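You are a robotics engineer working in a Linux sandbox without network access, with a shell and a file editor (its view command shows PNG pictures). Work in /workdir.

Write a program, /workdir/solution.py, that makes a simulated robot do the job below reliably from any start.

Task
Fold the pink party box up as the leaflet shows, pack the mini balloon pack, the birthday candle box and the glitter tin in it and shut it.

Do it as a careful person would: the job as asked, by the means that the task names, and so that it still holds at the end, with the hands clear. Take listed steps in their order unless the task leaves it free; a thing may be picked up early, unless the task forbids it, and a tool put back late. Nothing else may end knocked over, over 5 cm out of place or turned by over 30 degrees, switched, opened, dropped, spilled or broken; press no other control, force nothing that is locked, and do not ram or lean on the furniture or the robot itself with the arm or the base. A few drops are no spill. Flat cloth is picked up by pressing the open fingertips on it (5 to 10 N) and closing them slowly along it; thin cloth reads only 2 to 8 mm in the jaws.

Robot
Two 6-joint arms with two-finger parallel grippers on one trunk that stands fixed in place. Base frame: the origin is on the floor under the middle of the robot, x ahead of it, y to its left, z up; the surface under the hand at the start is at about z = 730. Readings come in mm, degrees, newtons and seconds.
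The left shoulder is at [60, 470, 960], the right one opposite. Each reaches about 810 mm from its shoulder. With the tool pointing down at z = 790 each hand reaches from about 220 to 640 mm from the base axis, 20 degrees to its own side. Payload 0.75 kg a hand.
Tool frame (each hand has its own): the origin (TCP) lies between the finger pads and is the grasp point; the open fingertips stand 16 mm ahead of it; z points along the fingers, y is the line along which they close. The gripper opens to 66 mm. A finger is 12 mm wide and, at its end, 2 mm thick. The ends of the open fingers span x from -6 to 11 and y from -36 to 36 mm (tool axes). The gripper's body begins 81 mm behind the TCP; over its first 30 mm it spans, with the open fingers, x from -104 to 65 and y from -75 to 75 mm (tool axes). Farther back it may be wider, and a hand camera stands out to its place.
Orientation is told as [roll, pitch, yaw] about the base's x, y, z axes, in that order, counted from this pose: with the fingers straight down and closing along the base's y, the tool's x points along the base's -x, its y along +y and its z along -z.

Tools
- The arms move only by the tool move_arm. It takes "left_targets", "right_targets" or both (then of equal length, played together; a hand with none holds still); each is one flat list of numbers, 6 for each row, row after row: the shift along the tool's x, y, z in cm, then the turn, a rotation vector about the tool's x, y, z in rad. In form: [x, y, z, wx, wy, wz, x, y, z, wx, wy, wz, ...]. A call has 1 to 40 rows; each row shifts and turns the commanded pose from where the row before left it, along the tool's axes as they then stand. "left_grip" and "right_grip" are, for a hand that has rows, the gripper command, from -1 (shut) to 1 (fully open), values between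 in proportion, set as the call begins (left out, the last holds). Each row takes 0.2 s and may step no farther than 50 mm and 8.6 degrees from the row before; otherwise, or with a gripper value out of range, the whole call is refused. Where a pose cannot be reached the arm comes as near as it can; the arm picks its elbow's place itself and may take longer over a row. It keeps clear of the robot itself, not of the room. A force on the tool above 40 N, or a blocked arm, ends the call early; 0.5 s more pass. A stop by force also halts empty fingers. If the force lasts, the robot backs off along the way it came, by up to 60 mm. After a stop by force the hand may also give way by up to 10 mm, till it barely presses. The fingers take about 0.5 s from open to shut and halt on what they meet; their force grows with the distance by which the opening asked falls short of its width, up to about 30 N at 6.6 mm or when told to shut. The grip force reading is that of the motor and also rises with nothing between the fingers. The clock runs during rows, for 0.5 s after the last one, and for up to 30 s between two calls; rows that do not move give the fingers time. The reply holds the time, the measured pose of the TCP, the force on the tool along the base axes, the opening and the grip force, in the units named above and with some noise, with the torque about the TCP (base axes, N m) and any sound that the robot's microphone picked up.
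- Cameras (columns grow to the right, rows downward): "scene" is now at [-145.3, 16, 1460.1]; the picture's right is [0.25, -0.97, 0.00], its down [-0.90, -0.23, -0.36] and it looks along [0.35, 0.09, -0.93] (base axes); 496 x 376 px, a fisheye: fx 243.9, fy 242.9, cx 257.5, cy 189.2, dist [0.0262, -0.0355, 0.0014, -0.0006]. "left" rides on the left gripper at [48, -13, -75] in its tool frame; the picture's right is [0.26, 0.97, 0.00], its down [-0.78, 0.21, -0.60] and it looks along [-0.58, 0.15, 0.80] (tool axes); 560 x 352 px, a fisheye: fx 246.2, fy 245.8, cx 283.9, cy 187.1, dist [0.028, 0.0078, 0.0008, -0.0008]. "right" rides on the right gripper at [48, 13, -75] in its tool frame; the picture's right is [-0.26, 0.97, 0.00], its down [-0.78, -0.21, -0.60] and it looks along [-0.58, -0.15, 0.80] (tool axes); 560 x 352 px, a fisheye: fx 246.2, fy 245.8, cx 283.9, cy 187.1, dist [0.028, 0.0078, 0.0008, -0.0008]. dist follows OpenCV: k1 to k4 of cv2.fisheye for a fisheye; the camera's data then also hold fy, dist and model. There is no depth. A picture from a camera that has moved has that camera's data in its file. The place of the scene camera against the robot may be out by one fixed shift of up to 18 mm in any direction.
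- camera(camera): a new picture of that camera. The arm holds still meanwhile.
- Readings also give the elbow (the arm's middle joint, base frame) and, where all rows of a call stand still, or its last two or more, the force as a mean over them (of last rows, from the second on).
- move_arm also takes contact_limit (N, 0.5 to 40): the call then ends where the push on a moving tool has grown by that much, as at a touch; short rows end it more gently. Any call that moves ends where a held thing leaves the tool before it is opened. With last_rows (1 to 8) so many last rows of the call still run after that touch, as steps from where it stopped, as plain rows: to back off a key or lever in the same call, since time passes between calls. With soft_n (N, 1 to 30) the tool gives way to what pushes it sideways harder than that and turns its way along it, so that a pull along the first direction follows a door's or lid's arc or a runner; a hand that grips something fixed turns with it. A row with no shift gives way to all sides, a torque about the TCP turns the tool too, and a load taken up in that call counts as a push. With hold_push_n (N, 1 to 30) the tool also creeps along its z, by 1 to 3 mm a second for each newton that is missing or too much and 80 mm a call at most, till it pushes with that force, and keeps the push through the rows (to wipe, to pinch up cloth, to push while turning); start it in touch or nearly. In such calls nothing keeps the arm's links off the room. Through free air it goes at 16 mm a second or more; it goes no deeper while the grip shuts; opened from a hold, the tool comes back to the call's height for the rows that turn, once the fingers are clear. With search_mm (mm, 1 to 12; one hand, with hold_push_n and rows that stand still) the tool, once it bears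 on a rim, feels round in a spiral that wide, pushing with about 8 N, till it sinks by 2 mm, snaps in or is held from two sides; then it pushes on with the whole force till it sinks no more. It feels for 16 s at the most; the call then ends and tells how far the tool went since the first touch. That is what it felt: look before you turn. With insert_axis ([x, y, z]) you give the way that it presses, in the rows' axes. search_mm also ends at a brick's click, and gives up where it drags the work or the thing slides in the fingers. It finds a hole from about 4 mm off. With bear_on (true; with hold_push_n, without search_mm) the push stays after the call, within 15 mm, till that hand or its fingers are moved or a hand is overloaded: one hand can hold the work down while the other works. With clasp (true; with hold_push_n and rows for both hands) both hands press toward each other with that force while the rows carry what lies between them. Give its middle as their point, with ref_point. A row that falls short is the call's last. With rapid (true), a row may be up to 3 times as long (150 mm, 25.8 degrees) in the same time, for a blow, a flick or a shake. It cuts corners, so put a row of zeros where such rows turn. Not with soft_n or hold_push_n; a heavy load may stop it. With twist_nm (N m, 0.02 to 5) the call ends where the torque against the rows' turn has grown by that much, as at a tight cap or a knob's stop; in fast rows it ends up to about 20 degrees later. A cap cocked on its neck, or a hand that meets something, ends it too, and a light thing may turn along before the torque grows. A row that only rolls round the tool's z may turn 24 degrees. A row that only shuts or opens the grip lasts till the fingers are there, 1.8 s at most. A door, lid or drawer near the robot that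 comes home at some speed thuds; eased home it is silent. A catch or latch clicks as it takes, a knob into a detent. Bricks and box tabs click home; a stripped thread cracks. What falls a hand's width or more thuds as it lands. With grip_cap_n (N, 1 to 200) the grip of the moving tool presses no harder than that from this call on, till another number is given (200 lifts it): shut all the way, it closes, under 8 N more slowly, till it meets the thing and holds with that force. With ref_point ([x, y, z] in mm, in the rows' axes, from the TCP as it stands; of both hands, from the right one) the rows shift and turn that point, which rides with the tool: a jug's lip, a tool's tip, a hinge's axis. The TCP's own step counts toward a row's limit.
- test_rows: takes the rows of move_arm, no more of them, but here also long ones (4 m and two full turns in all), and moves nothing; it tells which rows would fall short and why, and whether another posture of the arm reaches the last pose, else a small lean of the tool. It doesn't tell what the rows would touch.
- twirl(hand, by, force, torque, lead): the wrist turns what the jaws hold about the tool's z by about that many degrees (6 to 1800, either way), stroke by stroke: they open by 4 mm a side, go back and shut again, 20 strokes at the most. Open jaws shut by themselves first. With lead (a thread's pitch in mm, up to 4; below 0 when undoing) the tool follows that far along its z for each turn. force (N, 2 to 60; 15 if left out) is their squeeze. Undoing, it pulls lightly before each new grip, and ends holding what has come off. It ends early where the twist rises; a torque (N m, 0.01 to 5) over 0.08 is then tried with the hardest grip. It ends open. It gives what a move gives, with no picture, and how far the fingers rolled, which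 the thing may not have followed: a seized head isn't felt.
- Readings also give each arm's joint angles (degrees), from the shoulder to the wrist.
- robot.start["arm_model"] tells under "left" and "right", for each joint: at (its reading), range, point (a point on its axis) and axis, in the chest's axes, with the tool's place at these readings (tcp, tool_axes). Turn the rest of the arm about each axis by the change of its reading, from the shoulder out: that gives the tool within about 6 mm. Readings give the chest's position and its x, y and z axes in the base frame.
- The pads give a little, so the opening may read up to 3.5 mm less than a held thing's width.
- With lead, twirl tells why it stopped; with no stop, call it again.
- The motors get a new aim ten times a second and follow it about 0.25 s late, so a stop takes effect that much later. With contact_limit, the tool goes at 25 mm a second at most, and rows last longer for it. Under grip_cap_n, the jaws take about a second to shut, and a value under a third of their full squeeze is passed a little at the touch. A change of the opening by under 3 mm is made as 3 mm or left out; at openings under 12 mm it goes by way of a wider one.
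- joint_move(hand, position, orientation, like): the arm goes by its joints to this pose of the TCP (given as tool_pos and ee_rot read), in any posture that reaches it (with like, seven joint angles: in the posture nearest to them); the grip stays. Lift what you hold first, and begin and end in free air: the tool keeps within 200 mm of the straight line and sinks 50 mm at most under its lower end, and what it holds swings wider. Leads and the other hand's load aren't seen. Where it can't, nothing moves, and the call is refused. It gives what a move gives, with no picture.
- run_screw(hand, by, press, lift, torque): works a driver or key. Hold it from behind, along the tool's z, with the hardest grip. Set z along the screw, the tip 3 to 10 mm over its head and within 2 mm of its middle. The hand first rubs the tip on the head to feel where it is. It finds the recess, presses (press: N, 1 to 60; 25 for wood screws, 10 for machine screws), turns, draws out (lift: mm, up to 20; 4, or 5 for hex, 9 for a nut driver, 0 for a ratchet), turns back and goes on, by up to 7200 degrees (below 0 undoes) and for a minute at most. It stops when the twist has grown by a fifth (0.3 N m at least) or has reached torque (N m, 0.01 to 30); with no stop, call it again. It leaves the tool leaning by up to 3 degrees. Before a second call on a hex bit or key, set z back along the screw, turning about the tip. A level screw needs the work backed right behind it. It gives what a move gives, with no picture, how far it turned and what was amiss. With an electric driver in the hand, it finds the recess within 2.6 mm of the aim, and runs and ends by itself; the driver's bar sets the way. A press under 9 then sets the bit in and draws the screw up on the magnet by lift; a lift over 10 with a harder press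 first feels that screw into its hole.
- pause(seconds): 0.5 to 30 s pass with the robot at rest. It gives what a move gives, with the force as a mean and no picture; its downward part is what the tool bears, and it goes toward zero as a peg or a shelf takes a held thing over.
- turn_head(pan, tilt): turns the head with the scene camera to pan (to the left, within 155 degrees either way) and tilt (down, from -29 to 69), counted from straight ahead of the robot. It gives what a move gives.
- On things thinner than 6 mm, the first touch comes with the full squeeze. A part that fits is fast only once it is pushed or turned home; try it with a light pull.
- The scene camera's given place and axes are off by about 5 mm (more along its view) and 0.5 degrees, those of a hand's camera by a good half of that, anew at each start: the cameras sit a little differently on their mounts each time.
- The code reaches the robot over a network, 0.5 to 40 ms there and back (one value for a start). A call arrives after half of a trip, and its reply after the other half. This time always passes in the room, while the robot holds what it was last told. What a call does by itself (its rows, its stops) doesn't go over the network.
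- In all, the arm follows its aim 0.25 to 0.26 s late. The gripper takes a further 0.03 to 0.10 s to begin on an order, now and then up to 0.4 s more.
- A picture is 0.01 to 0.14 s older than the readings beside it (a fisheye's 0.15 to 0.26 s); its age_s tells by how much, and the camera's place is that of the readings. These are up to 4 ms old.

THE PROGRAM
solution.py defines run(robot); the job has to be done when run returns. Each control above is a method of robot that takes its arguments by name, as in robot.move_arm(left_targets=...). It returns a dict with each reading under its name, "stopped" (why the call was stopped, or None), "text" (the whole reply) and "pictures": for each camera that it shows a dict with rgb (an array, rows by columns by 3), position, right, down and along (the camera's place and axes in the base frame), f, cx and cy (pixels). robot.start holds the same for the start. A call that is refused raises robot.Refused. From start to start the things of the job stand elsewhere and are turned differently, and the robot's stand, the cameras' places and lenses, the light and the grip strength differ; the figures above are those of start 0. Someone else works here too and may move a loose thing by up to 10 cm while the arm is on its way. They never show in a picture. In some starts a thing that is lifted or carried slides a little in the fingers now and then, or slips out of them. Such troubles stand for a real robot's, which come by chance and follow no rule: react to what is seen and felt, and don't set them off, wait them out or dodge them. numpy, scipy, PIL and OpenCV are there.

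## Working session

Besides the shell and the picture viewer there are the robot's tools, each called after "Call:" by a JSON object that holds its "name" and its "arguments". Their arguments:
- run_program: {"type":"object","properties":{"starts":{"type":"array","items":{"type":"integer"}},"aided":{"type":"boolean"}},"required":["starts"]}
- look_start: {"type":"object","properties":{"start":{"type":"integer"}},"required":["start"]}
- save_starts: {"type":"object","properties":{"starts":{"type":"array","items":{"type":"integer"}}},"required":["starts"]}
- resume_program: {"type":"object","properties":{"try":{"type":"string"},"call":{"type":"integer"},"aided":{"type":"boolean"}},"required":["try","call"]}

Start 0 reads:
t: 0.0
left_tool_pos: [367.5, 197.4, 1005.4]
left_ee_rot: [0.9, 1.0, -0.2]
left_contact_force: [0.6, 0.4, 0.2]
left_wrist_torque: [-0.03, 0.0, 0.02]
left_finger_gap: 66.0
left_gripper_force: 0.2
left_joint angles: [41.5, 11.5, 0.0, 85.6, 0.0, 84.3, 41.3]
left_elbow: [148.1, 392.1, 1241.9]
right_tool_pos: [330.9, -122.2, 1030.2]
right_ee_rot: [-1.0, 0.8, 0.3]
right_contact_force: [-0.4, 0.1, 0.1]
right_wrist_torque: [0.02, 0.06, 0.0]
right_finger_gap: 66.0
right_gripper_force: 0.2
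right_joint angles: [52.0, 17.1, 0.0, 72.8, 0.1, 91.4, 51.7]
right_elbow: [149.0, -355.0, 1228.9]
chest position: [0.2, -0.1, 960.0]
chest axes: [[1.0, 0.0, 0.0], [0.0, 1.0, 0.0], [0.0, 0.0, 1.0]]
head pan, tilt: [14.6, 68.8]
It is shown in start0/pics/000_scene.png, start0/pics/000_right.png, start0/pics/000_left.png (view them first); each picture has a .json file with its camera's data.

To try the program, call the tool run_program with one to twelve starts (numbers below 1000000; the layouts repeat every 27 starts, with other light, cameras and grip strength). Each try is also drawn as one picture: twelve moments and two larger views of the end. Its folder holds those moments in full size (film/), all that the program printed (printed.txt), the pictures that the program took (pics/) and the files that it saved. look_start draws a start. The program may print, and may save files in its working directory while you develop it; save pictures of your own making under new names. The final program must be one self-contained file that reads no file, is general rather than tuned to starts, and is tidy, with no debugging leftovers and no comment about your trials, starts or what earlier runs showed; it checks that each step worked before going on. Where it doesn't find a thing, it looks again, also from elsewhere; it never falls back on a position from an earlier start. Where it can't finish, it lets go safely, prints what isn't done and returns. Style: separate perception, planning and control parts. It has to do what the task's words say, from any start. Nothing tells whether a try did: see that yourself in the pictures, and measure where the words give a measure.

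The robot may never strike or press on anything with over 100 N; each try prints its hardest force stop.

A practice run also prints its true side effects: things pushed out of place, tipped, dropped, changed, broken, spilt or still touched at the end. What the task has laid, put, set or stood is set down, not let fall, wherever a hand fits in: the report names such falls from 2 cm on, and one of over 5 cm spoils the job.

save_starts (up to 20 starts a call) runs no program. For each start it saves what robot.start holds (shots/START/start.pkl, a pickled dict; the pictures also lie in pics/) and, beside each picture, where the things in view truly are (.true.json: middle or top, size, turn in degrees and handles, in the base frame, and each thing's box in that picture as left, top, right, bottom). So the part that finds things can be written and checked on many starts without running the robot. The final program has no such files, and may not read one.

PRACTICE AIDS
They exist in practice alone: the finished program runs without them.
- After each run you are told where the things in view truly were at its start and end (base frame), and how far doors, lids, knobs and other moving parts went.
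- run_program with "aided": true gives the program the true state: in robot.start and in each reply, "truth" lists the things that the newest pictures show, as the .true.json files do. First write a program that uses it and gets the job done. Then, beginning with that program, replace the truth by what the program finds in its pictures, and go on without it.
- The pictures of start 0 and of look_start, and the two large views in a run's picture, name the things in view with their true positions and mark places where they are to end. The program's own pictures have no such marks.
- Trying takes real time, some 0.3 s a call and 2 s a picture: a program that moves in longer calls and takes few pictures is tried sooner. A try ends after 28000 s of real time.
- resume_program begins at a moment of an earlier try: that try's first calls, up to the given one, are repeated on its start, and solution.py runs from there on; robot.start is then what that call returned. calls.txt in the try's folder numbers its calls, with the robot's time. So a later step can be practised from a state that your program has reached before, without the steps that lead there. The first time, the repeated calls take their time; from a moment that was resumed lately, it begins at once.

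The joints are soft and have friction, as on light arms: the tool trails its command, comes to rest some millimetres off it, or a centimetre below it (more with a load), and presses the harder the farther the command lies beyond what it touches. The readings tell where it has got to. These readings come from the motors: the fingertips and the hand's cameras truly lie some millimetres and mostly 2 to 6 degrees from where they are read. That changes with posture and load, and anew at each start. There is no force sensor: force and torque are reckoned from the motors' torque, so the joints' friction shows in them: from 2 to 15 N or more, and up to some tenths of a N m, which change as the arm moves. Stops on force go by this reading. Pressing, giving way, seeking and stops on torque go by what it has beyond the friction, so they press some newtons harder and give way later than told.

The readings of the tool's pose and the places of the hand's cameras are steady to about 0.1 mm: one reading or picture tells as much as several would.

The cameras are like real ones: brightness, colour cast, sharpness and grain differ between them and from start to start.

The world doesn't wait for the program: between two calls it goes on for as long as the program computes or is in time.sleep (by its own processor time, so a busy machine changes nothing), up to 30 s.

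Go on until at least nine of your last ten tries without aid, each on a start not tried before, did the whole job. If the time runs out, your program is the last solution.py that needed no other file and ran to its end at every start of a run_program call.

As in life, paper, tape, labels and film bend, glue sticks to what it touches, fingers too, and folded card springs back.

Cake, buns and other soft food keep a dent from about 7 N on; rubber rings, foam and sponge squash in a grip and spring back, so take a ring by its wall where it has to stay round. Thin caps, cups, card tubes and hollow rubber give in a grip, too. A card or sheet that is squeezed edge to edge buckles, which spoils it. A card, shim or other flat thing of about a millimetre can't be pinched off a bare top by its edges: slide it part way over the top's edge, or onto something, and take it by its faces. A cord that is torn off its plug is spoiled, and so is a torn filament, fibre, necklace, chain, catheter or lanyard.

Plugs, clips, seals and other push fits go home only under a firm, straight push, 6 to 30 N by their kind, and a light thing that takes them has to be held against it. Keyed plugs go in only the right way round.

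```bash
cd /workdir; ls -laR . | head -50; cat start0/pics/*.json; nproc; free -g; python3 -c "import sys,cv2,scipy,numpy; print(sys.version, cv2.__version__, scipy.__version__, numpy.__version__)"
```

```text
.:
total 16
drwxr-xr-x  4 agent agent 4096 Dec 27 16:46 .
drwxr-xr-x 22 root  root  4096 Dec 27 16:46 ..
drwxr-xr-x  2 agent agent 4096 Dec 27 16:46 pics
drwxr-xr-x  3 agent agent 4096 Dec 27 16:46 start0

./pics:
total 8
drwxr-xr-x 2 agent agent 4096 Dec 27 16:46 .
drwxr-xr-x 4 agent agent 4096 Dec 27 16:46 ..

./start0:
total 12
drwxr-xr-x 3 agent agent 4096 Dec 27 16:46 .
drwxr-xr-x 4 agent agent 4096 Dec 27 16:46 ..
drwxr-xr-x 2 agent agent 4096 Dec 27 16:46 pics

./start0/pics:
total 852
drwxr-xr-x 2 agent agent   4096 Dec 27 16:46 .
drwxr-xr-x 3 agent agent   4096 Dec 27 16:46 ..
-rw-r--r-- 1 agent agent    271 Jan  1  1970 000_left.json
-rw-r--r-- 1 agent agent 255017 Jan  1  1970 000_left.png
-rw-r--r-- 1 agent agent    273 Jan  1  1970 000_right.json
-rw-r--r-- 1 agent agent 328132 Jan  1  1970 000_right.png
-rw-r--r-- 1 agent agent    271 Jan  1  1970 000_scene.json
-rw-r--r-- 1 agent agent 258900 Jan  1  1970 000_scene.png
{"position": [321.4, 183.9, 1081.5], "right": [-0.2506, 0.9679, 0.0195], "down": [0.7867, 0.1918, 0.5869], "along": [0.5642, 0.1625, -0.8095], "f": 246.2, "cx": 283.9, "cy": 187.1, "fy": 245.8, "dist": [0.028, 0.0078, 0.0008, -0.0008], "model": "fisheye", "age_s": 0.212}{"position": [283.2, -108.6, 1105.0], "right": [0.2519, 0.9676, -0.0193], "down": [0.7843, -0.1923, 0.5898], "along": [0.567, -0.1638, -0.8073], "f": 246.2, "cx": 283.9, "cy": 187.1, "fy": 245.8, "dist": [0.028, 0.0078, 0.0008, -0.0008], "model": "fisheye", "age_s": 0.202}{"position": [-145.3, 16.0, 1460.1], "right": [0.2519, -0.9677, 0.0], "down": [-0.902, -0.2348, -0.3624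], "along": [0.3507, 0.0913, -0.932], "f": 243.9, "cx": 257.5, "cy": 189.2, "fy": 242.9, "dist": [0.0262, -0.0355, 0.0014, -0.0006], "model": "fisheye", "age_s": 0.246}2
               total        used        free      shared  buff/cache   available
Mem:               3           0           3           0           0           3
Swap:              0           0           0
3.13.15 (main, Aug  5 2026, 12:25:43) [GCC 15.3.0] 4.12.0 1.16.1 2.3.5
```

View /workdir/start0/pics/000_scene.png

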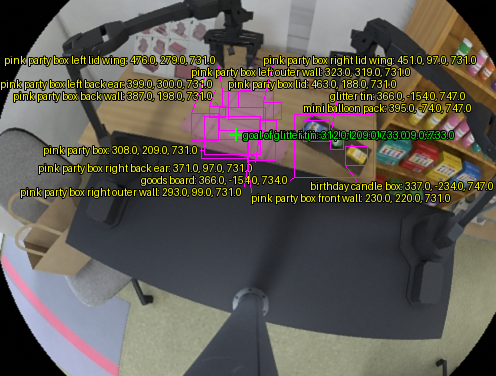

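View /workdir/start0/pics/000_right.png

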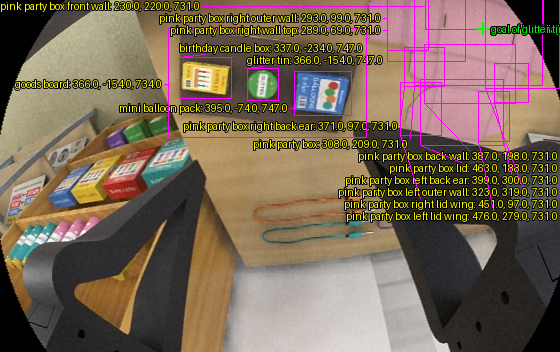

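View /workdir/start0/pics/000_left.png

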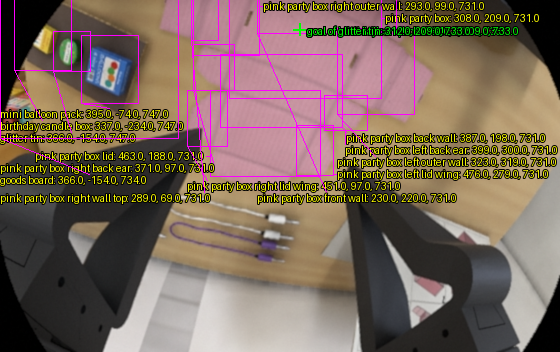

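Call:
{"name": "save_starts", "arguments": {"starts": [0,1,2,3,4,5,6,7,8,9,10,11,12,13]}}

```text
shots/0: start.pkl, pics/000_scene.true.json, pics/000_right.true.json, pics/000_left.true.json
shots/1: start.pkl, pics/000_scene.true.json, pics/000_right.true.json, pics/000_left.true.json
shots/2: start.pkl, pics/000_scene.true.json, pics/000_right.true.json, pics/000_left.true.json
shots/3: start.pkl, pics/000_scene.true.json, pics/000_right.true.json, pics/000_left.true.json
shots/4: start.pkl, pics/000_scene.true.json, pics/000_right.true.json, pics/000_left.true.json
shots/5: start.pkl, pics/000_scene.true.json, pics/000_right.true.json, pics/000_left.true.json
shots/6: start.pkl, pics/000_scene.true.json, pics/000_right.true.json, pics/000_left.true.json
shots/7: start.pkl, pics/000_scene.true.json, pics/000_right.true.json, pics/000_left.true.json
shots/8: start.pkl, pics/000_scene.true.json, pics/000_right.true.json, pics/000_left.true.json
shots/9: start.pkl, pics/000_scene.true.json, pics/000_right.true.json, pics/000_left.true.json
shots/10: start.pkl, pics/000_scene.true.json, pics/000_right.true.json, pics/000_left.true.json
shots/11: start.pkl, pics/000_scene.true.json, pics/000_right.true.json, pics/000_left.true.json
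shots/12: start.pkl, pics/000_scene.true.json, pics/000_right.true.json, pics/000_left.true.json
shots/13: start.pkl, pics/000_scene.true.json, pics/000_right.true.json, pics/000_left.true.json
```

```bash
cd /workdir; ls shots/0 shots/0/pics; python3 -c "
import json,pickle
d=json.load(open('shots/0/pics/000_scene.true.json'))
print(type(d))
for t in (d if isinstance(d,list) else d.items()): print(t)
s=pickle.load(open('shots/0/start.pkl','rb'))
for k,v in s.items():
    if k=='pictures':
        for c,p in v.items(): print(c,{a:(b.shape if hasattr(b,'shape') and a=='rgb' else b) for a,b in p.items()})
    else: print(k,repr(v))
"
```

```text
shots/0:
pics
start.pkl

shots/0/pics:
000_left.json
000_left.png
000_left.true.json
000_right.json
000_right.png
000_right.true.json
000_scene.json
000_scene.png
000_scene.true.json
<class 'dict'>
('time_s', 0.0)
('things', [{'name': 'pink party box', 'centre': [308.0, 209.0, 731.0], 'size': [166.0, 103.0, 3.0], 'yaw': -98.0, 'tilt': 0, 'foot_top_z': [730.0, 733.0], 'box': [204, 116, 260, 154]}, {'name': 'mini balloon pack', 'centre': [395.0, -74.0, 747.0], 'size': [56.0, 72.0, 16.0], 'yaw': -16.0, 'tilt': 0, 'foot_top_z': [739.0, 755.0], 'box': [303, 120, 329, 141]}, {'name': 'pink party box inside', 'top': [312.0, 209.0, 733.0], 'size': [122.0, 76.0], 'yaw': -98.0}, {'name': 'birthday candle box', 'centre': [337.0, -234.0, 747.0], 'size': [40.0, 68.0, 16.0], 'yaw': -23.0, 'tilt': 0, 'foot_top_z': [739.0, 755.0], 'box': [345, 146, 367, 165]}, {'name': 'glitter tin', 'centre': [366.0, -154.0, 747.0], 'size': [44.0, 44.0, 17.0], 'yaw': -20.0, 'tilt': 0, 'foot_top_z': [739.0, 756.0], 'box': [330, 136, 343, 149]}, {'name': 'pink party box back wall', 'centre': [387.0, 198.0, 731.0], 'moves': 'turns', 'axis': [-0.14, -0.99, 0.0], 'pivot':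 [359.0, 202.0, 731.0], 'now': -0.0, 'shut_open': [90.0, 0.0], 'box': [219, 107, 265, 130]}, {'name': 'pink party box lid', 'centre': [463.0, 188.0, 731.0], 'moves': 'turns', 'axis': [-0.14, -0.99, 0.0], 'pivot': [414.0, 195.0, 731.0], 'now': -0.0, 'shut_open': [90.0, 0.0], 'box': [228, 91, 273, 119]}, {'name': 'pink party box right back ear', 'centre': [371.0, 97.0, 731.0], 'handles': [[365.0, 81.0, 731.0]], 'moves': 'turns', 'axis': [-0.99, 0.14, 0.0], 'pivot': [376.0, 119.0, 731.0], 'now': 0.0, 'shut_open': [90.0, 0.0], 'box': [259, 120, 276, 134]}, {'name': 'pink party box left back ear', 'centre': [399.0, 300.0, 731.0], 'handles': [[397.0, 317.0, 731.0]], 'moves': 'turns', 'axis': [0.99, -0.14, 0.0], 'pivot': [398.0, 278.0, 731.0], 'now': 0.0, 'shut_open': [90.0, 0.0], 'box': [209, 106, 225, 117]}, {'name': 'goods board', 'centre': [366.0, -154.0, 734.0], 'size': [130.0, 260.0, 9.0], 'yaw': -20.0, 'tilt': 0, 'foot_top_z': [730.0, 739.0], 'box': [294, 114, 373, 177]}, {'name': 'pink party box right outer wall', 'centre': [293.0, 99.0, 731.0], 'moves': 'turns', 'axis': [-0.99, 0.14, 0.0], 'pivot': [297.0, 127.0, 731.0], 'now': -0.0, 'shut_open': [90.0, 0.0], 'box': [248, 131, 275, 160]}, {'name': 'pink party box left outer wall', 'centre': [323.0, 319.0, 731.0], 'moves': 'turns', 'axis': [0.99, -0.14, 0.0], 'pivot': [320.0, 292.0, 731.0], 'now': -0.0, 'shut_open': [90.0, 0.0], 'box': [191, 113, 218, 140]}, {'name': 'pink party box right lid wing', 'centre': [451.0, 97.0, 731.0], 'handles': [[459.0, 77.0, 731.0]], 'moves': 'turns', 'axis': [-0.99, 0.14, 0.0], 'pivot': [452.0, 117.0, 731.0], 'now': 0.0, 'shut_open': [90.0, 0.0], 'box': [263, 102, 281, 119]}, {'name': 'pink party box left lid wing', 'centre': [476.0, 279.0, 731.0], 'handles': [[489.0, 295.0, 731.0]], 'moves':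 'turns', 'axis': [0.99, -0.14, 0.0], 'pivot': [471.0, 260.0, 731.0], 'now': 0.0, 'shut_open': [90.0, 0.0], 'box': [222, 91, 238, 107]}, {'name': 'pink party box front wall', 'centre': [230.0, 220.0, 731.0], 'moves': 'turns', 'axis': [0.14, 0.99, 0.0], 'pivot': [257.0, 216.0, 731.0], 'now': 0.0, 'shut_open': [90.0, 0.0], 'box': [201, 139, 247, 158]}, {'name': 'pink party box right wall top', 'centre': [289.0, 69.0, 731.0], 'moves': 'turns', 'axis': [-0.99, 0.14, 0.0], 'pivot': [289.0, 72.0, 731.0], 'now': -0.0, 'shut_open': [90.0, 0.0]}])
stopped None
text 't: 0.0\nleft_tool_pos: [367.5, 197.4, 1005.4]\nleft_ee_rot: [0.9, 1.0, -0.2]\nleft_contact_force: [0.6, 0.4, 0.2]\nleft_wrist_torque: [-0.03, 0.0, 0.02]\nleft_finger_gap: 66.0\nleft_gripper_force: 0.2\nleft_joint angles: [41.5, 11.5, 0.0, 85.6, 0.0, 84.3, 41.3]\nleft_elbow: [148.1, 392.1, 1241.9]\nright_tool_pos: [330.9, -122.2, 1030.2]\nright_ee_rot: [-1.0, 0.8, 0.3]\nright_contact_force: [-0.4, 0.1, 0.1]\nright_wrist_torque: [0.02, 0.06, 0.0]\nright_finger_gap: 66.0\nright_gripper_force: 0.2\nright_joint angles: [52.0, 17.1, 0.0, 72.8, 0.1, 91.4, 51.7]\nright_elbow: [149.0, -355.0, 1228.9]\nchest position: [0.2, -0.1, 960.0]\nchest axes: [[1.0, 0.0, 0.0], [0.0, 1.0, 0.0], [0.0, 0.0, 1.0]]\nhead pan, tilt: [14.6, 68.8]'
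t 0.0
left_tool_pos [367.5, 197.4, 1005.4]
left_ee_rot [0.9, 1.0, -0.2]
left_contact_force [0.6, 0.4, 0.2]
left_wrist_torque [-0.03, 0.0, 0.02]
left_finger_gap 66.0
left_gripper_force 0.2
left_joint angles [41.5, 11.5, 0.0, 85.6, 0.0, 84.3, 41.3]
left_elbow [148.1, 392.1, 1241.9]
right_tool_pos [330.9, -122.2, 1030.2]
right_ee_rot [-1.0, 0.8, 0.3]
right_contact_force [-0.4, 0.1, 0.1]
right_wrist_torque [0.02, 0.06, 0.0]
right_finger_gap 66.0
right_gripper_force 0.2
right_joint angles [52.0, 17.1, 0.0, 72.8, 0.1, 91.4, 51.7]
right_elbow [149.0, -355.0, 1228.9]
chest position [0.2, -0.1, 960.0]
chest axes [[1.0, 0.0, 0.0], [0.0, 1.0, 0.0], [0.0, 0.0, 1.0]]
head pan, tilt [14.6, 68.8]
scene {'position': array([-145.3,   16. , 1460.1]), 'right': array([ 0.2519, -0.9677,  0.    ]), 'down': array([-0.902 , -0.2348, -0.3624]), 'along': array([ 0.3507,  0.0913, -0.932 ]), 'f': 243.9, 'cx': 257.5, 'cy': 189.2, 'fy': 242.9, 'dist': array([ 0.0262, -0.0355,  0.0014, -0.0006]), 'model': 'fisheye', 'age_s': 0.246, 'rgb': (376, 496, 3)}
right {'position': array([ 283.2, -108.6, 1105. ]), 'right': array([ 0.2519,  0.9676, -0.0193]), 'down': array([ 0.7843, -0.1923,  0.5898]), 'along': array([ 0.567 , -0.1638, -0.8073]), 'f': 246.2, 'cx': 283.9, 'cy': 187.1, 'fy': 245.8, 'dist': array([ 0.028 ,  0.0078,  0.0008, -0.0008]), 'model': 'fisheye', 'age_s': 0.202, 'rgb': (352, 560, 3)}
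left {'position': array([ 321.4,  183.9, 1081.5]), 'right': array([-0.2506,  0.9679,  0.0195]), 'down': array([0.7867, 0.1918, 0.5869]), 'along': array([ 0.5642,  0.1625, -0.8095]), 'f': 246.2, 'cx': 283.9, 'cy': 187.1, 'fy': 245.8, 'dist': array([ 0.028 ,  0.0078,  0.0008, -0.0008]), 'model': 'fisheye', 'age_s': 0.212, 'rgb': (352, 560, 3)}
arm_model {'left': {'at': [41.53, 11.49, 0.0, 85.59, 0.03, 84.3, 41.27], 'range': [[-175.0, 175.0], [-104.0, 70.0], [0.0, 0.0], [2.0, 178.0], [-175.0, 175.0], [-105.0, 126.0], [-175.0, 175.0]], 'point': [[60.0, 470.0, -48.0], [60.0, 470.0, 0.0], [60.0, 470.0, 0.0], [148.4, 391.7, 282.1], [297.0, 260.1, 257.5], [371.3, 194.3, 245.2], [369.4, 195.9, 140.4]], 'axis': [[0.0, 0.0, -1.0], [0.6631, 0.7486, 0.0], [0.0, 0.0, 0.0], [0.6631, 0.7486, 0.0], [-0.7428, 0.658, 0.1232], [0.663, 0.7486, -0.0005], [0.0184, -0.0156, 0.9997]], 'slides': [False, False, False, False, False, False, False], 'tcp': [367.7, 197.4, 45.5], 'tool_axes': [[-0.9998, 0.0036, 0.0176], [0.0038, 0.9999, 0.0155], [-0.0176, 0.0156, -0.9997]]}, 'right': {'at': [52.05, 17.12, 0.0, 72.75, 0.07, 91.41, 51.67], 'range': [[-175.0, 175.0], [-104.0, 70.0], [0.0, 0.0], [2.0, 178.0], [-175.0, 175.0], [-105.0, 126.0], [-175.0, 175.0]], 'point': [[60.0, -470.0, -48.1], [60.0, -470.0, 0.0], [60.0, -470.0, 0.0], [149.3, -355.5, 269.2], [272.3, -197.8, 269.6], [333.8, -118.9, 269.9], [332.3, -120.7, 165.1]], 'axis': [[0.0, 0.0, 1.0], [-0.7885, 0.615, 0.0], [0.0, 0.0, 0.0], [-0.7885, 0.615, 0.0], [0.615, 0.7885, 0.0022], [-0.7885, 0.615, 0.0012], [-0.0147, -0.0169, -0.9997]], 'slides': [False, False, False, False, False, False, False], 'tcp': [330.9, -122.3, 70.2], 'tool_axes': [[-0.9999, -0.0058, 0.014], [-0.006, 0.9998, -0.0168], [-0.0139, -0.0169, -0.9998]]}}
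```

Call:
{"name": "save_starts", "arguments": {"starts": [14,15,16,17,18,19,20,21,22,23,24,25,26]}}

```text
shots/14: start.pkl, pics/000_scene.true.json, pics/000_right.true.json, pics/000_left.true.json
shots/15: start.pkl, pics/000_scene.true.json, pics/000_right.true.json, pics/000_left.true.json
shots/16: start.pkl, pics/000_scene.true.json, pics/000_right.true.json, pics/000_left.true.json
shots/17: start.pkl, pics/000_scene.true.json, pics/000_right.true.json, pics/000_left.true.json
shots/18: start.pkl, pics/000_scene.true.json, pics/000_right.true.json, pics/000_left.true.json
shots/19: start.pkl, pics/000_scene.true.json, pics/000_right.true.json, pics/000_left.true.json
shots/20: start.pkl, pics/000_scene.true.json, pics/000_right.true.json, pics/000_left.true.json
shots/21: start.pkl, pics/000_scene.true.json, pics/000_right.true.json, pics/000_left.true.json
shots/22: start.pkl, pics/000_scene.true.json, pics/000_right.true.json, pics/000_left.true.json
shots/23: start.pkl, pics/000_scene.true.json, pics/000_right.true.json, pics/000_left.true.json
shots/24: start.pkl, pics/000_scene.true.json, pics/000_right.true.json, pics/000_left.true.json
shots/25: start.pkl, pics/000_scene.true.json, pics/000_right.true.json, pics/000_left.true.json
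shots/26: start.pkl, pics/000_scene.true.json, pics/000_right.true.json, pics/000_left.true.json
```

```bash
cd /workdir; mkdir -p v; python3 -c "
import json,pickle,cv2,numpy as np
for c in ['left','right']:
  d=json.load(open('shots/0/pics/000_%s.true.json'%c))
  for t in d['things']: print(c,t)
for n in ['scene','left','right']:
    im=cv2.imread('shots/0/pics/000_%s.png'%n)
    cv2.imwrite('v/s0_%s.png'%n,cv2.resize(im,None,fx=2.5,fy=2.5,interpolation=cv2.INTER_CUBIC))
"
```

```text
left {'name': 'pink party box', 'centre': [308.0, 209.0, 731.0], 'size': [166.0, 103.0, 3.0], 'yaw': -98.0, 'tilt': 0, 'foot_top_z': [730.0, 733.0], 'box': [229, -17, 381, 98]}
left {'name': 'mini balloon pack', 'centre': [395.0, -74.0, 747.0], 'size': [56.0, 72.0, 16.0], 'yaw': -16.0, 'tilt': 0, 'foot_top_z': [739.0, 755.0], 'box': [81, 35, 138, 103]}
left {'name': 'pink party box inside', 'top': [312.0, 209.0, 733.0], 'size': [122.0, 76.0], 'yaw': -98.0}
left {'name': 'birthday candle box', 'centre': [337.0, -234.0, 747.0], 'size': [40.0, 68.0, 16.0], 'yaw': -23.0, 'tilt': 0, 'foot_top_z': [739.0, 755.0], 'box': [14, -1, 71, 70]}
left {'name': 'glitter tin', 'centre': [366.0, -154.0, 747.0], 'size': [44.0, 44.0, 17.0], 'yaw': -20.0, 'tilt': 0, 'foot_top_z': [739.0, 756.0], 'box': [53, 31, 90, 71]}
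left {'name': 'pink party box back wall', 'centre': [387.0, 198.0, 731.0], 'moves': 'turns', 'axis': [-0.14, -0.99, 0.0], 'pivot': [359.0, 202.0, 731.0], 'now': -0.0, 'shut_open': [90.0, 0.0], 'box': [220, 54, 342, 127]}
left {'name': 'pink party box lid', 'centre': [463.0, 188.0, 731.0], 'moves': 'turns', 'axis': [-0.14, -0.99, 0.0], 'pivot': [414.0, 195.0, 731.0], 'now': -0.0, 'shut_open': [90.0, 0.0], 'box': [210, 90, 320, 176]}
left {'name': 'pink party box right back ear', 'centre': [371.0, 97.0, 731.0], 'handles': [[365.0, 81.0, 731.0]], 'moves': 'turns', 'axis': [-0.99, 0.14, 0.0], 'pivot': [376.0, 119.0, 731.0], 'now': 0.0, 'shut_open': [90.0, 0.0], 'box': [193, 44, 234, 90]}
left {'name': 'pink party box left back ear', 'centre': [399.0, 300.0, 731.0], 'handles': [[397.0, 317.0, 731.0]], 'moves': 'turns', 'axis': [0.99, -0.14, 0.0], 'pivot': [398.0, 278.0, 731.0], 'now': 0.0, 'shut_open': [90.0, 0.0], 'box': [324, 95, 367, 130]}
left {'name': 'goods board', 'centre': [366.0, -154.0, 734.0], 'size': [130.0, 260.0, 9.0], 'yaw': -20.0, 'tilt': 0, 'foot_top_z': [730.0, 739.0], 'box': [0, -60, 178, 138]}
left {'name': 'pink party box right outer wall', 'centre': [293.0, 99.0, 731.0], 'moves': 'turns', 'axis': [-0.99, 0.14, 0.0], 'pivot': [297.0, 127.0, 731.0], 'now': -0.0, 'shut_open': [90.0, 0.0], 'box': [193, -33, 259, 55]}
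left {'name': 'pink party box left outer wall', 'centre': [323.0, 319.0, 731.0], 'moves': 'turns', 'axis': [0.99, -0.14, 0.0], 'pivot': [320.0, 292.0, 731.0], 'now': -0.0, 'shut_open': [90.0, 0.0], 'box': [337, 28, 414, 114]}
left {'name': 'pink party box right lid wing', 'centre': [451.0, 97.0, 731.0], 'handles': [[459.0, 77.0, 731.0]], 'moves': 'turns', 'axis': [-0.99, 0.14, 0.0], 'pivot': [452.0, 117.0, 731.0], 'now': 0.0, 'shut_open': [90.0, 0.0], 'box': [187, 90, 227, 146]}
left {'name': 'pink party box left lid wing', 'centre': [476.0, 279.0, 731.0], 'handles': [[489.0, 295.0, 731.0]], 'moves': 'turns', 'axis': [0.99, -0.14, 0.0], 'pivot': [471.0, 260.0, 731.0], 'now': 0.0, 'shut_open': [90.0, 0.0], 'box': [296, 125, 333, 175]}
left {'name': 'pink party box front wall', 'centre': [230.0, 220.0, 731.0], 'moves': 'turns', 'axis': [0.14, 0.99, 0.0], 'pivot': [257.0, 216.0, 731.0], 'now': 0.0, 'shut_open': [90.0, 0.0], 'box': [257, -53, 396, 33]}
left {'name': 'pink party box right wall top', 'centre': [289.0, 69.0, 731.0], 'moves': 'turns', 'axis': [-0.99, 0.14, 0.0], 'pivot': [289.0, 72.0, 731.0], 'now': -0.0, 'shut_open': [90.0, 0.0], 'box': [191, -29, 218, 40]}
right {'name': 'pink party box', 'centre': [308.0, 209.0, 731.0], 'size': [166.0, 103.0, 3.0], 'yaw': -98.0, 'tilt': 0, 'foot_top_z': [730.0, 733.0], 'box': [414, -28, 542, 85]}
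right {'name': 'mini balloon pack', 'centre': [395.0, -74.0, 747.0], 'size': [56.0, 72.0, 16.0], 'yaw': -16.0, 'tilt': 0, 'foot_top_z': [739.0, 755.0], 'box': [294, 71, 351, 115]}
right {'name': 'pink party box inside', 'top': [312.0, 209.0, 733.0], 'size': [122.0, 76.0], 'yaw': -98.0}
right {'name': 'birthday candle box', 'centre': [337.0, -234.0, 747.0], 'size': [40.0, 68.0, 16.0], 'yaw': -23.0, 'tilt': 0, 'foot_top_z': [739.0, 755.0], 'box': [179, 57, 231, 98]}
right {'name': 'glitter tin', 'centre': [366.0, -154.0, 747.0], 'size': [44.0, 44.0, 17.0], 'yaw': -20.0, 'tilt': 0, 'foot_top_z': [739.0, 756.0], 'box': [247, 68, 278, 100]}
right {'name': 'pink party box back wall', 'centre': [387.0, 198.0, 731.0], 'moves': 'turns', 'axis': [-0.14, -0.99, 0.0], 'pivot': [359.0, 202.0, 731.0], 'now': -0.0, 'shut_open': [90.0, 0.0], 'box': [424, 44, 515, 103]}
right {'name': 'pink party box lid', 'centre': [463.0, 188.0, 731.0], 'moves': 'turns', 'axis': [-0.14, -0.99, 0.0], 'pivot': [414.0, 195.0, 731.0], 'now': -0.0, 'shut_open': [90.0, 0.0], 'box': [420, 79, 503, 145]}
right {'name': 'pink party box right back ear', 'centre': [371.0, 97.0, 731.0], 'handles': [[365.0, 81.0, 731.0]], 'moves': 'turns', 'axis': [-0.99, 0.14, 0.0], 'pivot': [376.0, 119.0, 731.0], 'now': 0.0, 'shut_open': [90.0, 0.0], 'box': [404, 47, 444, 86]}
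right {'name': 'pink party box left back ear', 'centre': [399.0, 300.0, 731.0], 'handles': [[397.0, 317.0, 731.0]], 'moves': 'turns', 'axis': [0.99, -0.14, 0.0], 'pivot': [398.0, 278.0, 731.0], 'now': 0.0, 'shut_open': [90.0, 0.0], 'box': [494, 63, 528, 102]}
right {'name': 'goods board', 'centre': [366.0, -154.0, 734.0], 'size': [130.0, 260.0, 9.0], 'yaw': -20.0, 'tilt': 0, 'foot_top_z': [730.0, 739.0], 'box': [168, 28, 366, 137]}
right {'name': 'pink party box right outer wall', 'centre': [293.0, 99.0, 731.0], 'moves': 'turns', 'axis': [-0.99, 0.14, 0.0], 'pivot': [297.0, 127.0, 731.0], 'now': -0.0, 'shut_open': [90.0, 0.0], 'box': [387, -28, 465, 61]}
right {'name': 'pink party box left outer wall', 'centre': [323.0, 319.0, 731.0], 'moves': 'turns', 'axis': [0.99, -0.14, 0.0], 'pivot': [320.0, 292.0, 731.0], 'now': -0.0, 'shut_open': [90.0, 0.0], 'box': [485, -7, 559, 88]}
right {'name': 'pink party box right lid wing', 'centre': [451.0, 97.0, 731.0], 'handles': [[459.0, 77.0, 731.0]], 'moves': 'turns', 'axis': [-0.99, 0.14, 0.0], 'pivot': [452.0, 117.0, 731.0], 'now': 0.0, 'shut_open': [90.0, 0.0], 'box': [400, 82, 441, 135]}
right {'name': 'pink party box left lid wing', 'centre': [476.0, 279.0, 731.0], 'handles': [[489.0, 295.0, 731.0]], 'moves': 'turns', 'axis': [0.99, -0.14, 0.0], 'pivot': [471.0, 260.0, 731.0], 'now': 0.0, 'shut_open': [90.0, 0.0], 'box': [478, 91, 509, 141]}
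right {'name': 'pink party box front wall', 'centre': [230.0, 220.0, 731.0], 'moves': 'turns', 'axis': [0.14, 0.99, 0.0], 'pivot': [257.0, 216.0, 731.0], 'now': 0.0, 'shut_open': [90.0, 0.0], 'box': [425, -61, 543, 29]}
right {'name': 'pink party box right wall top', 'centre': [289.0, 69.0, 731.0], 'moves': 'turns', 'axis': [-0.99, 0.14, 0.0], 'pivot': [289.0, 72.0, 731.0], 'now': -0.0, 'shut_open': [90.0, 0.0], 'box': [387, -23, 428, 50]}
```

View /workdir/v/s0_scene.png

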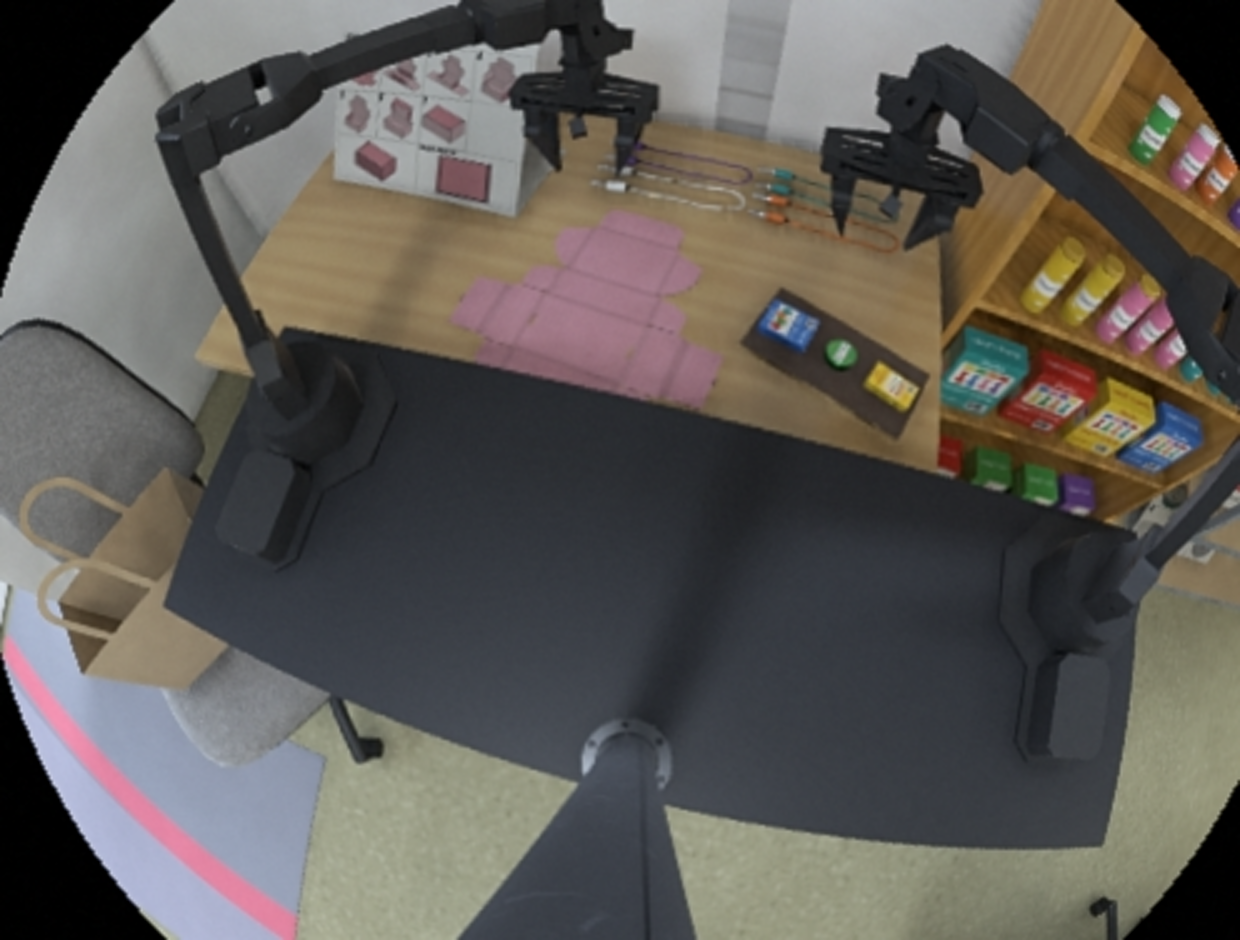

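View /workdir/v/s0_left.png

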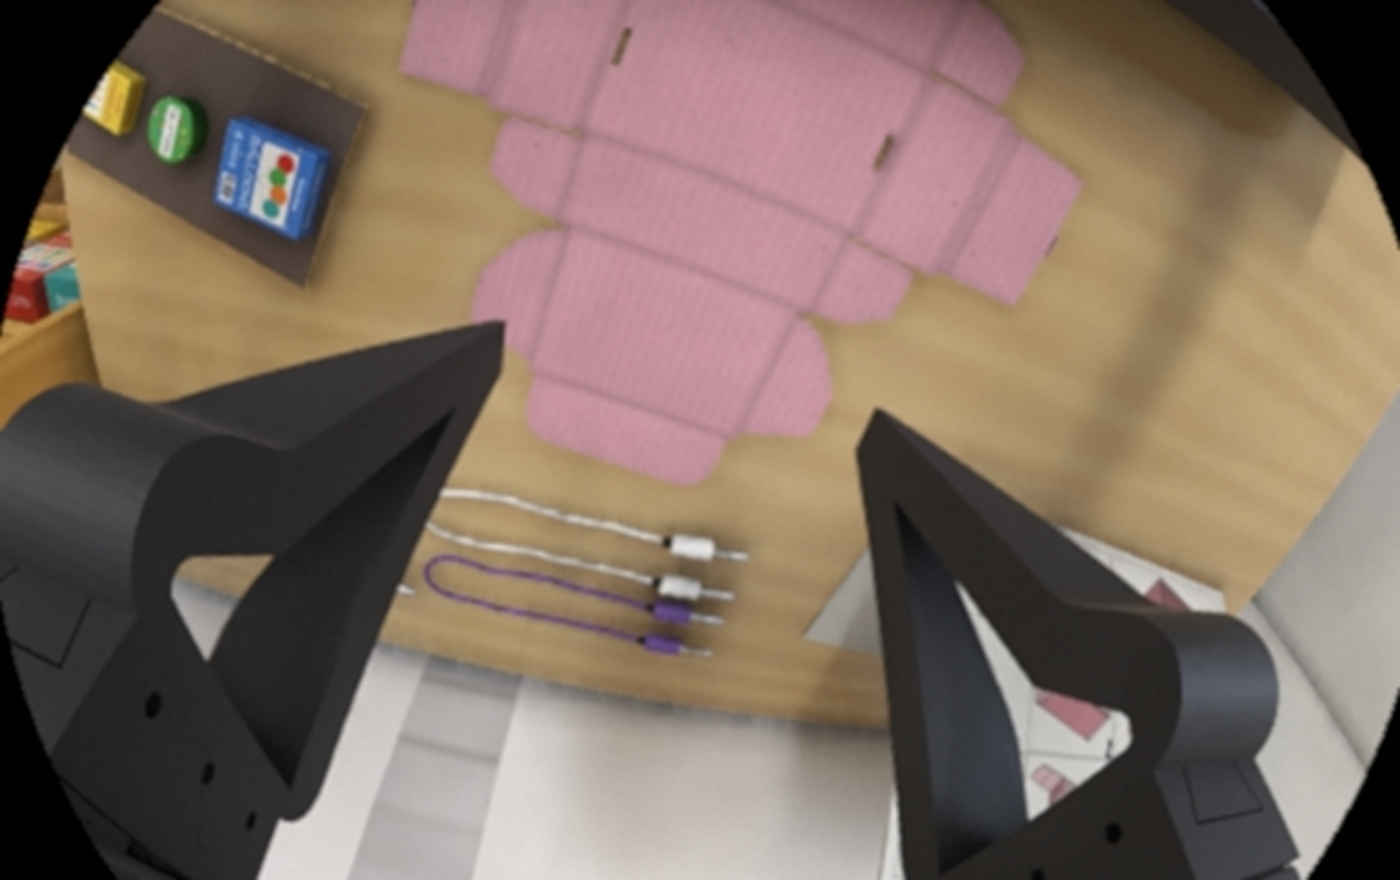

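```bash
cd /workdir; python3 -c "
import json,pickle,cv2,numpy as np
ims=[]
for s in range(27):
    T={}
    for c in ['scene','left','right']:
        for t in json.load(open('shots/%d/pics/000_%s.true.json'%(s,c)))['things']: T[t['name']]=t
    st=pickle.load(open('shots/%d/start.pkl'%s,'rb'))
    f=lambda n:(T[n]['centre'],T[n]['size'],T[n]['yaw']) if n in T else None
    print(s,f('pink party box'),f('goods board'),st['head pan, tilt'])
    print('    ',[(n,f(n)) for n in T if not n.startswith('pink') and n!='goods board'])
    im=cv2.imread('shots/%d/pics/000_scene.png'%s)[0:220,80:420]
    cv2.putText(im,str(s),(5,20),0,0.7,(0,0,255),2)
    ims.append(im)
ims.append(ims[0]*0)
cv2.imwrite('v/all.png',np.vstack([np.hstack(ims[i*4:i*4+4]) for i in range(7)]))
"
```

```text
0 ([308.0, 209.0, 731.0], [166.0, 103.0, 3.0], -98.0) ([366.0, -154.0, 734.0], [130.0, 260.0, 9.0], -20.0) [14.6, 68.8]
     [('mini balloon pack', ([395.0, -74.0, 747.0], [56.0, 72.0, 16.0], -16.0)), ('birthday candle box', ([337.0, -234.0, 747.0], [40.0, 68.0, 16.0], -23.0)), ('glitter tin', ([366.0, -154.0, 747.0], [44.0, 44.0, 17.0], -20.0))]
1 ([309.0, 226.0, 731.0], [166.0, 103.0, 3.0], -98.0) ([384.0, -160.0, 734.0], [130.0, 260.0, 9.0], -41.0) [7.1, 57.1]
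     [('mini balloon pack', ([439.0, -95.0, 747.0], [56.0, 72.0, 16.0], -37.0)), ('birthday candle box', ([329.0, -225.0, 747.0], [40.0, 68.0, 16.0], -44.0)), ('glitter tin', ([384.0, -160.0, 747.0], [44.0, 44.0, 17.0], -41.0))]
2 ([350.0, 254.0, 731.0], [166.0, 103.0, 3.0], -94.0) None [-0.7, 41.8]
     [('mini balloon pack', ([300.0, -98.0, 747.0], [56.0, 72.0, 16.0], 54.0)), ('birthday candle box', ([430.0, -207.0, 747.0], [40.0, 68.0, 16.0], 47.0)), ('glitter tin', ([365.0, -152.0, 747.0], [44.0, 44.0, 17.0], 50.0))]
3 ([349.0, 233.0, 731.0], [166.0, 103.0, 3.0], -81.0) ([355.0, -154.0, 734.0], [130.0, 260.0, 9.0], 122.0) [-26.4, 59.0]
     [('mini balloon pack', ([282.0, -198.0, 747.0], [56.0, 72.0, 16.0], 126.0)), ('birthday candle box', ([427.0, -109.0, 747.0], [40.0, 68.0, 16.0], 119.0)), ('glitter tin', ([355.0, -154.0, 747.0], [44.0, 44.0, 17.0], 122.0))]
4 ([366.0, 293.0, 731.0], [166.0, 103.0, 3.0], -107.0) None [27.6, 57.0]
     [('mini balloon pack', ([505.0, -31.0, 747.0], [56.0, 72.0, 16.0], -20.0)), ('birthday candle box', ([435.0, -185.0, 747.0], [40.0, 68.0, 16.0], -27.0)), ('glitter tin', ([470.0, -108.0, 747.0], [44.0, 44.0, 17.0], -24.0))]
5 ([470.0, 286.0, 731.0], [166.0, 103.0, 3.0], -87.0) ([523.0, -154.0, 734.0], [130.0, 260.0, 9.0], 158.0) [-15.3, 68.0]
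     [('mini balloon pack', ([491.0, -233.0, 747.0], [56.0, 72.0, 16.0], 162.0)), ('birthday candle box', ([555.0, -76.0, 747.0], [40.0, 68.0, 16.0], 155.0)), ('glitter tin', ([523.0, -154.0, 747.0], [44.0, 44.0, 17.0], 158.0))]
6 ([409.0, 228.0, 731.0], [166.0, 103.0, 3.0], -74.0) None [30.4, 66.6]
     [('mini balloon pack', ([515.0, -153.0, 747.0], [56.0, 72.0, 16.0], -86.0)), ('birthday candle box', ([345.0, -153.0, 747.0], [40.0, 68.0, 16.0], -93.0)), ('glitter tin', ([430.0, -153.0, 747.0], [44.0, 44.0, 17.0], -90.0))]
7 ([351.0, 246.0, 731.0], [166.0, 103.0, 3.0], -106.0) ([366.0, -158.0, 734.0], [130.0, 260.0, 9.0], -28.0) [-11.0, 68.8]
     [('mini balloon pack', ([405.0, -82.0, 747.0], [56.0, 72.0, 16.0], -24.0)), ('birthday candle box', ([326.0, -233.0, 747.0], [40.0, 68.0, 16.0], -31.0)), ('glitter tin', ([366.0, -158.0, 747.0], [44.0, 44.0, 17.0], -28.0))]
8 ([341.0, 203.0, 731.0], [166.0, 103.0, 3.0], -115.0) ([425.0, -180.0, 734.0], [130.0, 260.0, 9.0], -106.0) [24.4, 49.4]
     [('mini balloon pack', ([507.0, -204.0, 747.0], [56.0, 72.0, 16.0], -102.0)), ('birthday candle box', ([344.0, -156.0, 747.0], [40.0, 68.0, 16.0], -109.0)), ('glitter tin', ([425.0, -180.0, 747.0], [44.0, 44.0, 17.0], -106.0))]
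9 ([358.0, 220.0, 731.0], [166.0, 103.0, 3.0], -92.0) None [-18.0, 54.3]
     [('mini balloon pack', ([347.0, -141.0, 747.0], [56.0, 72.0, 16.0], 90.0)), ('birthday candle box', ([517.0, -151.0, 747.0], [40.0, 68.0, 16.0], 83.0)), ('glitter tin', ([432.0, -146.0, 747.0], [44.0, 44.0, 17.0], 86.0))]
10 ([378.0, 238.0, 731.0], [166.0, 103.0, 3.0], -80.0) ([431.0, -189.0, 734.0], [130.0, 260.0, 9.0], -76.0) [24.2, 35.2]
     [('mini balloon pack', ([513.0, -169.0, 747.0], [56.0, 72.0, 16.0], -72.0)), ('birthday candle box', ([348.0, -210.0, 747.0], [40.0, 68.0, 16.0], -79.0)), ('glitter tin', ([431.0, -189.0, 747.0], [44.0, 44.0, 17.0], -76.0))]
11 ([335.0, 290.0, 731.0], [166.0, 103.0, 3.0], -92.0) ([364.0, -79.0, 734.0], [130.0, 260.0, 9.0], 80.0) [39.1, 60.5]
     [('mini balloon pack', ([280.0, -64.0, 747.0], [56.0, 72.0, 16.0], 84.0)), ('birthday candle box', ([448.0, -94.0, 747.0], [40.0, 68.0, 16.0], 77.0)), ('glitter tin', ([364.0, -79.0, 747.0], [44.0, 44.0, 17.0], 80.0))]
12 ([328.0, 201.0, 731.0], [166.0, 103.0, 3.0], -101.0) None [-9.1, 60.4]
     [('mini balloon pack', ([354.0, -262.0, 747.0], [56.0, 72.0, 16.0], -164.0)), ('birthday candle box', ([317.0, -96.0, 747.0], [40.0, 68.0, 16.0], -171.0)), ('glitter tin', ([335.0, -179.0, 747.0], [44.0, 44.0, 17.0], -168.0))]
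13 ([399.0, 285.0, 731.0], [166.0, 103.0, 3.0], -83.0) ([392.0, -103.0, 734.0], [130.0, 260.0, 9.0], 107.0) [-6.7, 64.8]
     [('mini balloon pack', ([311.0, -128.0, 747.0], [56.0, 72.0, 16.0], 111.0)), ('birthday candle box', ([474.0, -79.0, 747.0], [40.0, 68.0, 16.0], 104.0)), ('glitter tin', ([392.0, -103.0, 747.0], [44.0, 44.0, 17.0], 107.0))]
14 ([437.0, 256.0, 731.0], [166.0, 103.0, 3.0], -75.0) None [23.7, 68.8]
     [('mini balloon pack', ([417.0, -91.0, 747.0], [56.0, 72.0, 16.0], 102.0)), ('birthday candle box', ([585.0, -68.0, 747.0], [40.0, 68.0, 16.0], 95.0)), ('glitter tin', ([501.0, -80.0, 747.0], [44.0, 44.0, 17.0], 98.0)), ('confetti tube', ([721.0, -587.0, 845.0], [44.0, 42.0, 150.0], -93.0))]
15 ([342.0, 213.0, 731.0], [166.0, 103.0, 3.0], -75.0) ([456.0, -146.0, 734.0], [130.0, 260.0, 9.0], -125.0) [1.3, 56.8]
     [('mini balloon pack', ([525.0, -195.0, 747.0], [56.0, 72.0, 16.0], -121.0)), ('birthday candle box', ([387.0, -97.0, 747.0], [40.0, 68.0, 16.0], -128.0)), ('glitter tin', ([456.0, -146.0, 747.0], [44.0, 44.0, 17.0], -125.0))]
16 ([321.0, 210.0, 731.0], [166.0, 103.0, 3.0], -90.0) ([397.0, -155.0, 734.0], [130.0, 260.0, 9.0], 9.0) [-8.4, 36.3]
     [('mini balloon pack', ([383.0, -71.0, 747.0], [56.0, 72.0, 16.0], 13.0)), ('birthday candle box', ([411.0, -238.0, 747.0], [40.0, 68.0, 16.0], 6.0)), ('glitter tin', ([397.0, -155.0, 747.0], [44.0, 44.0, 17.0], 9.0))]
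17 ([240.0, 206.0, 731.0], [166.0, 103.0, 3.0], -88.0) ([384.0, -157.0, 734.0], [130.0, 260.0, 9.0], 42.0) [3.0, 51.6]Traceback (most recent call last):
  File "<string>", line 11, in <module>
    print('    ',[(n,f(n)) for n in T if not n.startswith('pink') and n!='goods board'])
                     ~^^^
  File "<string>", line 9, in <lambda>
    f=lambda n:(T[n]['centre'],T[n]['size'],T[n]['yaw']) if n in T else None
                               ~~~~^^^^^^^^
KeyError: 'size'
```

View /workdir/v/all.png

```text
The path /workdir/v/all.png does not exist. Please provide a valid path.
```

```bash
cd /workdir; python3 -c "
import json,pickle,cv2,numpy as np
ims=[]
for s in range(27):
    T={}
    for c in ['scene','left','right']:
        for t in json.load(open('shots/%d/pics/000_%s.true.json'%(s,c)))['things']: T[t['name']]=t
    st=pickle.load(open('shots/%d/start.pkl'%s,'rb'))
    f=lambda n:(T[n].get('centre'),T[n].get('yaw')) if n in T else None
    if s>16:
      print(s,f('pink party box'),f('goods board'),st['head pan, tilt'])
      print('    ',[(n,f(n)) for n in T if not n.startswith('pink') and n!='goods board'])
    im=cv2.imread('shots/%d/pics/000_scene.png'%s)[20:260,80:420]
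    cv2.putText(im,str(s),(5,20),0,0.7,(0,0,255),2)
    ims.append(im)
ims.append(ims[0]*0)
cv2.imwrite('v/all.png',np.vstack([np.hstack(ims[i*4:i*4+4]) for i in range(7)]))
"
```

```text
17 ([240.0, 206.0, 731.0], -88.0) ([384.0, -157.0, 734.0], 42.0) [3.0, 51.6]
     [('mini balloon pack', ([327.0, -94.0, 747.0], 46.0)), ('birthday candle box', ([441.0, -220.0, 747.0], 39.0)), ('glitter tin', ([384.0, -157.0, 747.0], 42.0)), ('link plug', ([618.0, -14.0, 738.0], 166.0)), ('link lead', ([640.0, -147.0, 733.0], None))]
18 ([416.0, 221.0, 731.0], -68.0) ([434.0, -105.0, 734.0], -87.0) [-16.9, 67.1]
     [('mini balloon pack', ([519.0, -100.0, 747.0], -83.0)), ('birthday candle box', ([350.0, -110.0, 747.0], -90.0)), ('glitter tin', ([434.0, -105.0, 747.0], -87.0))]
19 ([303.0, 259.0, 731.0], -81.0) None [-25.4, 68.8]
     [('mini balloon pack', ([361.0, -43.0, 747.0], -3.0)), ('birthday candle box', ([339.0, -212.0, 747.0], -10.0)), ('glitter tin', ([350.0, -127.0, 747.0], -7.0))]
20 ([380.0, 270.0, 731.0], -89.0) ([382.0, -91.0, 734.0], 88.0) [-22.7, 63.1]
     [('mini balloon pack', ([297.0, -88.0, 747.0], 92.0)), ('birthday candle box', ([467.0, -94.0, 747.0], 85.0)), ('glitter tin', ([382.0, -91.0, 747.0], 88.0))]
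21 ([297.0, 240.0, 731.0], -78.0) ([326.0, -123.0, 734.0], -85.0) [29.9, 66.6]
     [('mini balloon pack', ([410.0, -115.0, 747.0], -81.0)), ('birthday candle box', ([241.0, -131.0, 747.0], -88.0)), ('glitter tin', ([326.0, -123.0, 747.0], -85.0))]
22 ([265.0, 278.0, 731.0], -126.0) ([363.0, -151.0, 734.0], -120.0) [13.3, 38.0]
     [('mini balloon pack', ([436.0, -194.0, 747.0], -116.0)), ('birthday candle box', ([289.0, -108.0, 747.0], -123.0)), ('glitter tin', ([363.0, -151.0, 747.0], -120.0))]
23 ([388.0, 224.0, 731.0], -97.0) ([423.0, -159.0, 734.0], 173.0) [-17.9, 60.2]
     [('mini balloon pack', ([413.0, -243.0, 747.0], 177.0)), ('birthday candle box', ([432.0, -75.0, 747.0], 170.0)), ('glitter tin', ([423.0, -159.0, 747.0], 173.0))]
24 ([316.0, 146.0, 731.0], -112.0) ([368.0, -142.0, 734.0], -97.0) [-30.1, 68.8]
     [('mini balloon pack', ([453.0, -152.0, 747.0], -93.0)), ('birthday candle box', ([284.0, -131.0, 747.0], -100.0)), ('glitter tin', ([368.0, -142.0, 747.0], -97.0))]
25 ([442.0, 234.0, 731.0], -59.0) ([452.0, -131.0, 734.0], -97.0) [30.5, 68.8]
     [('mini balloon pack', ([536.0, -141.0, 747.0], -93.0)), ('birthday candle box', ([368.0, -120.0, 747.0], -100.0)), ('glitter tin', ([452.0, -131.0, 747.0], -97.0))]
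26 ([366.0, 224.0, 731.0], -82.0) ([455.0, -109.0, 734.0], -79.0) [7.8, 51.3]
     [('mini balloon pack', ([538.0, -92.0, 747.0], -75.0)), ('birthday candle box', ([371.0, -126.0, 747.0], -82.0)), ('glitter tin', ([455.0, -109.0, 747.0], -79.0))]
```

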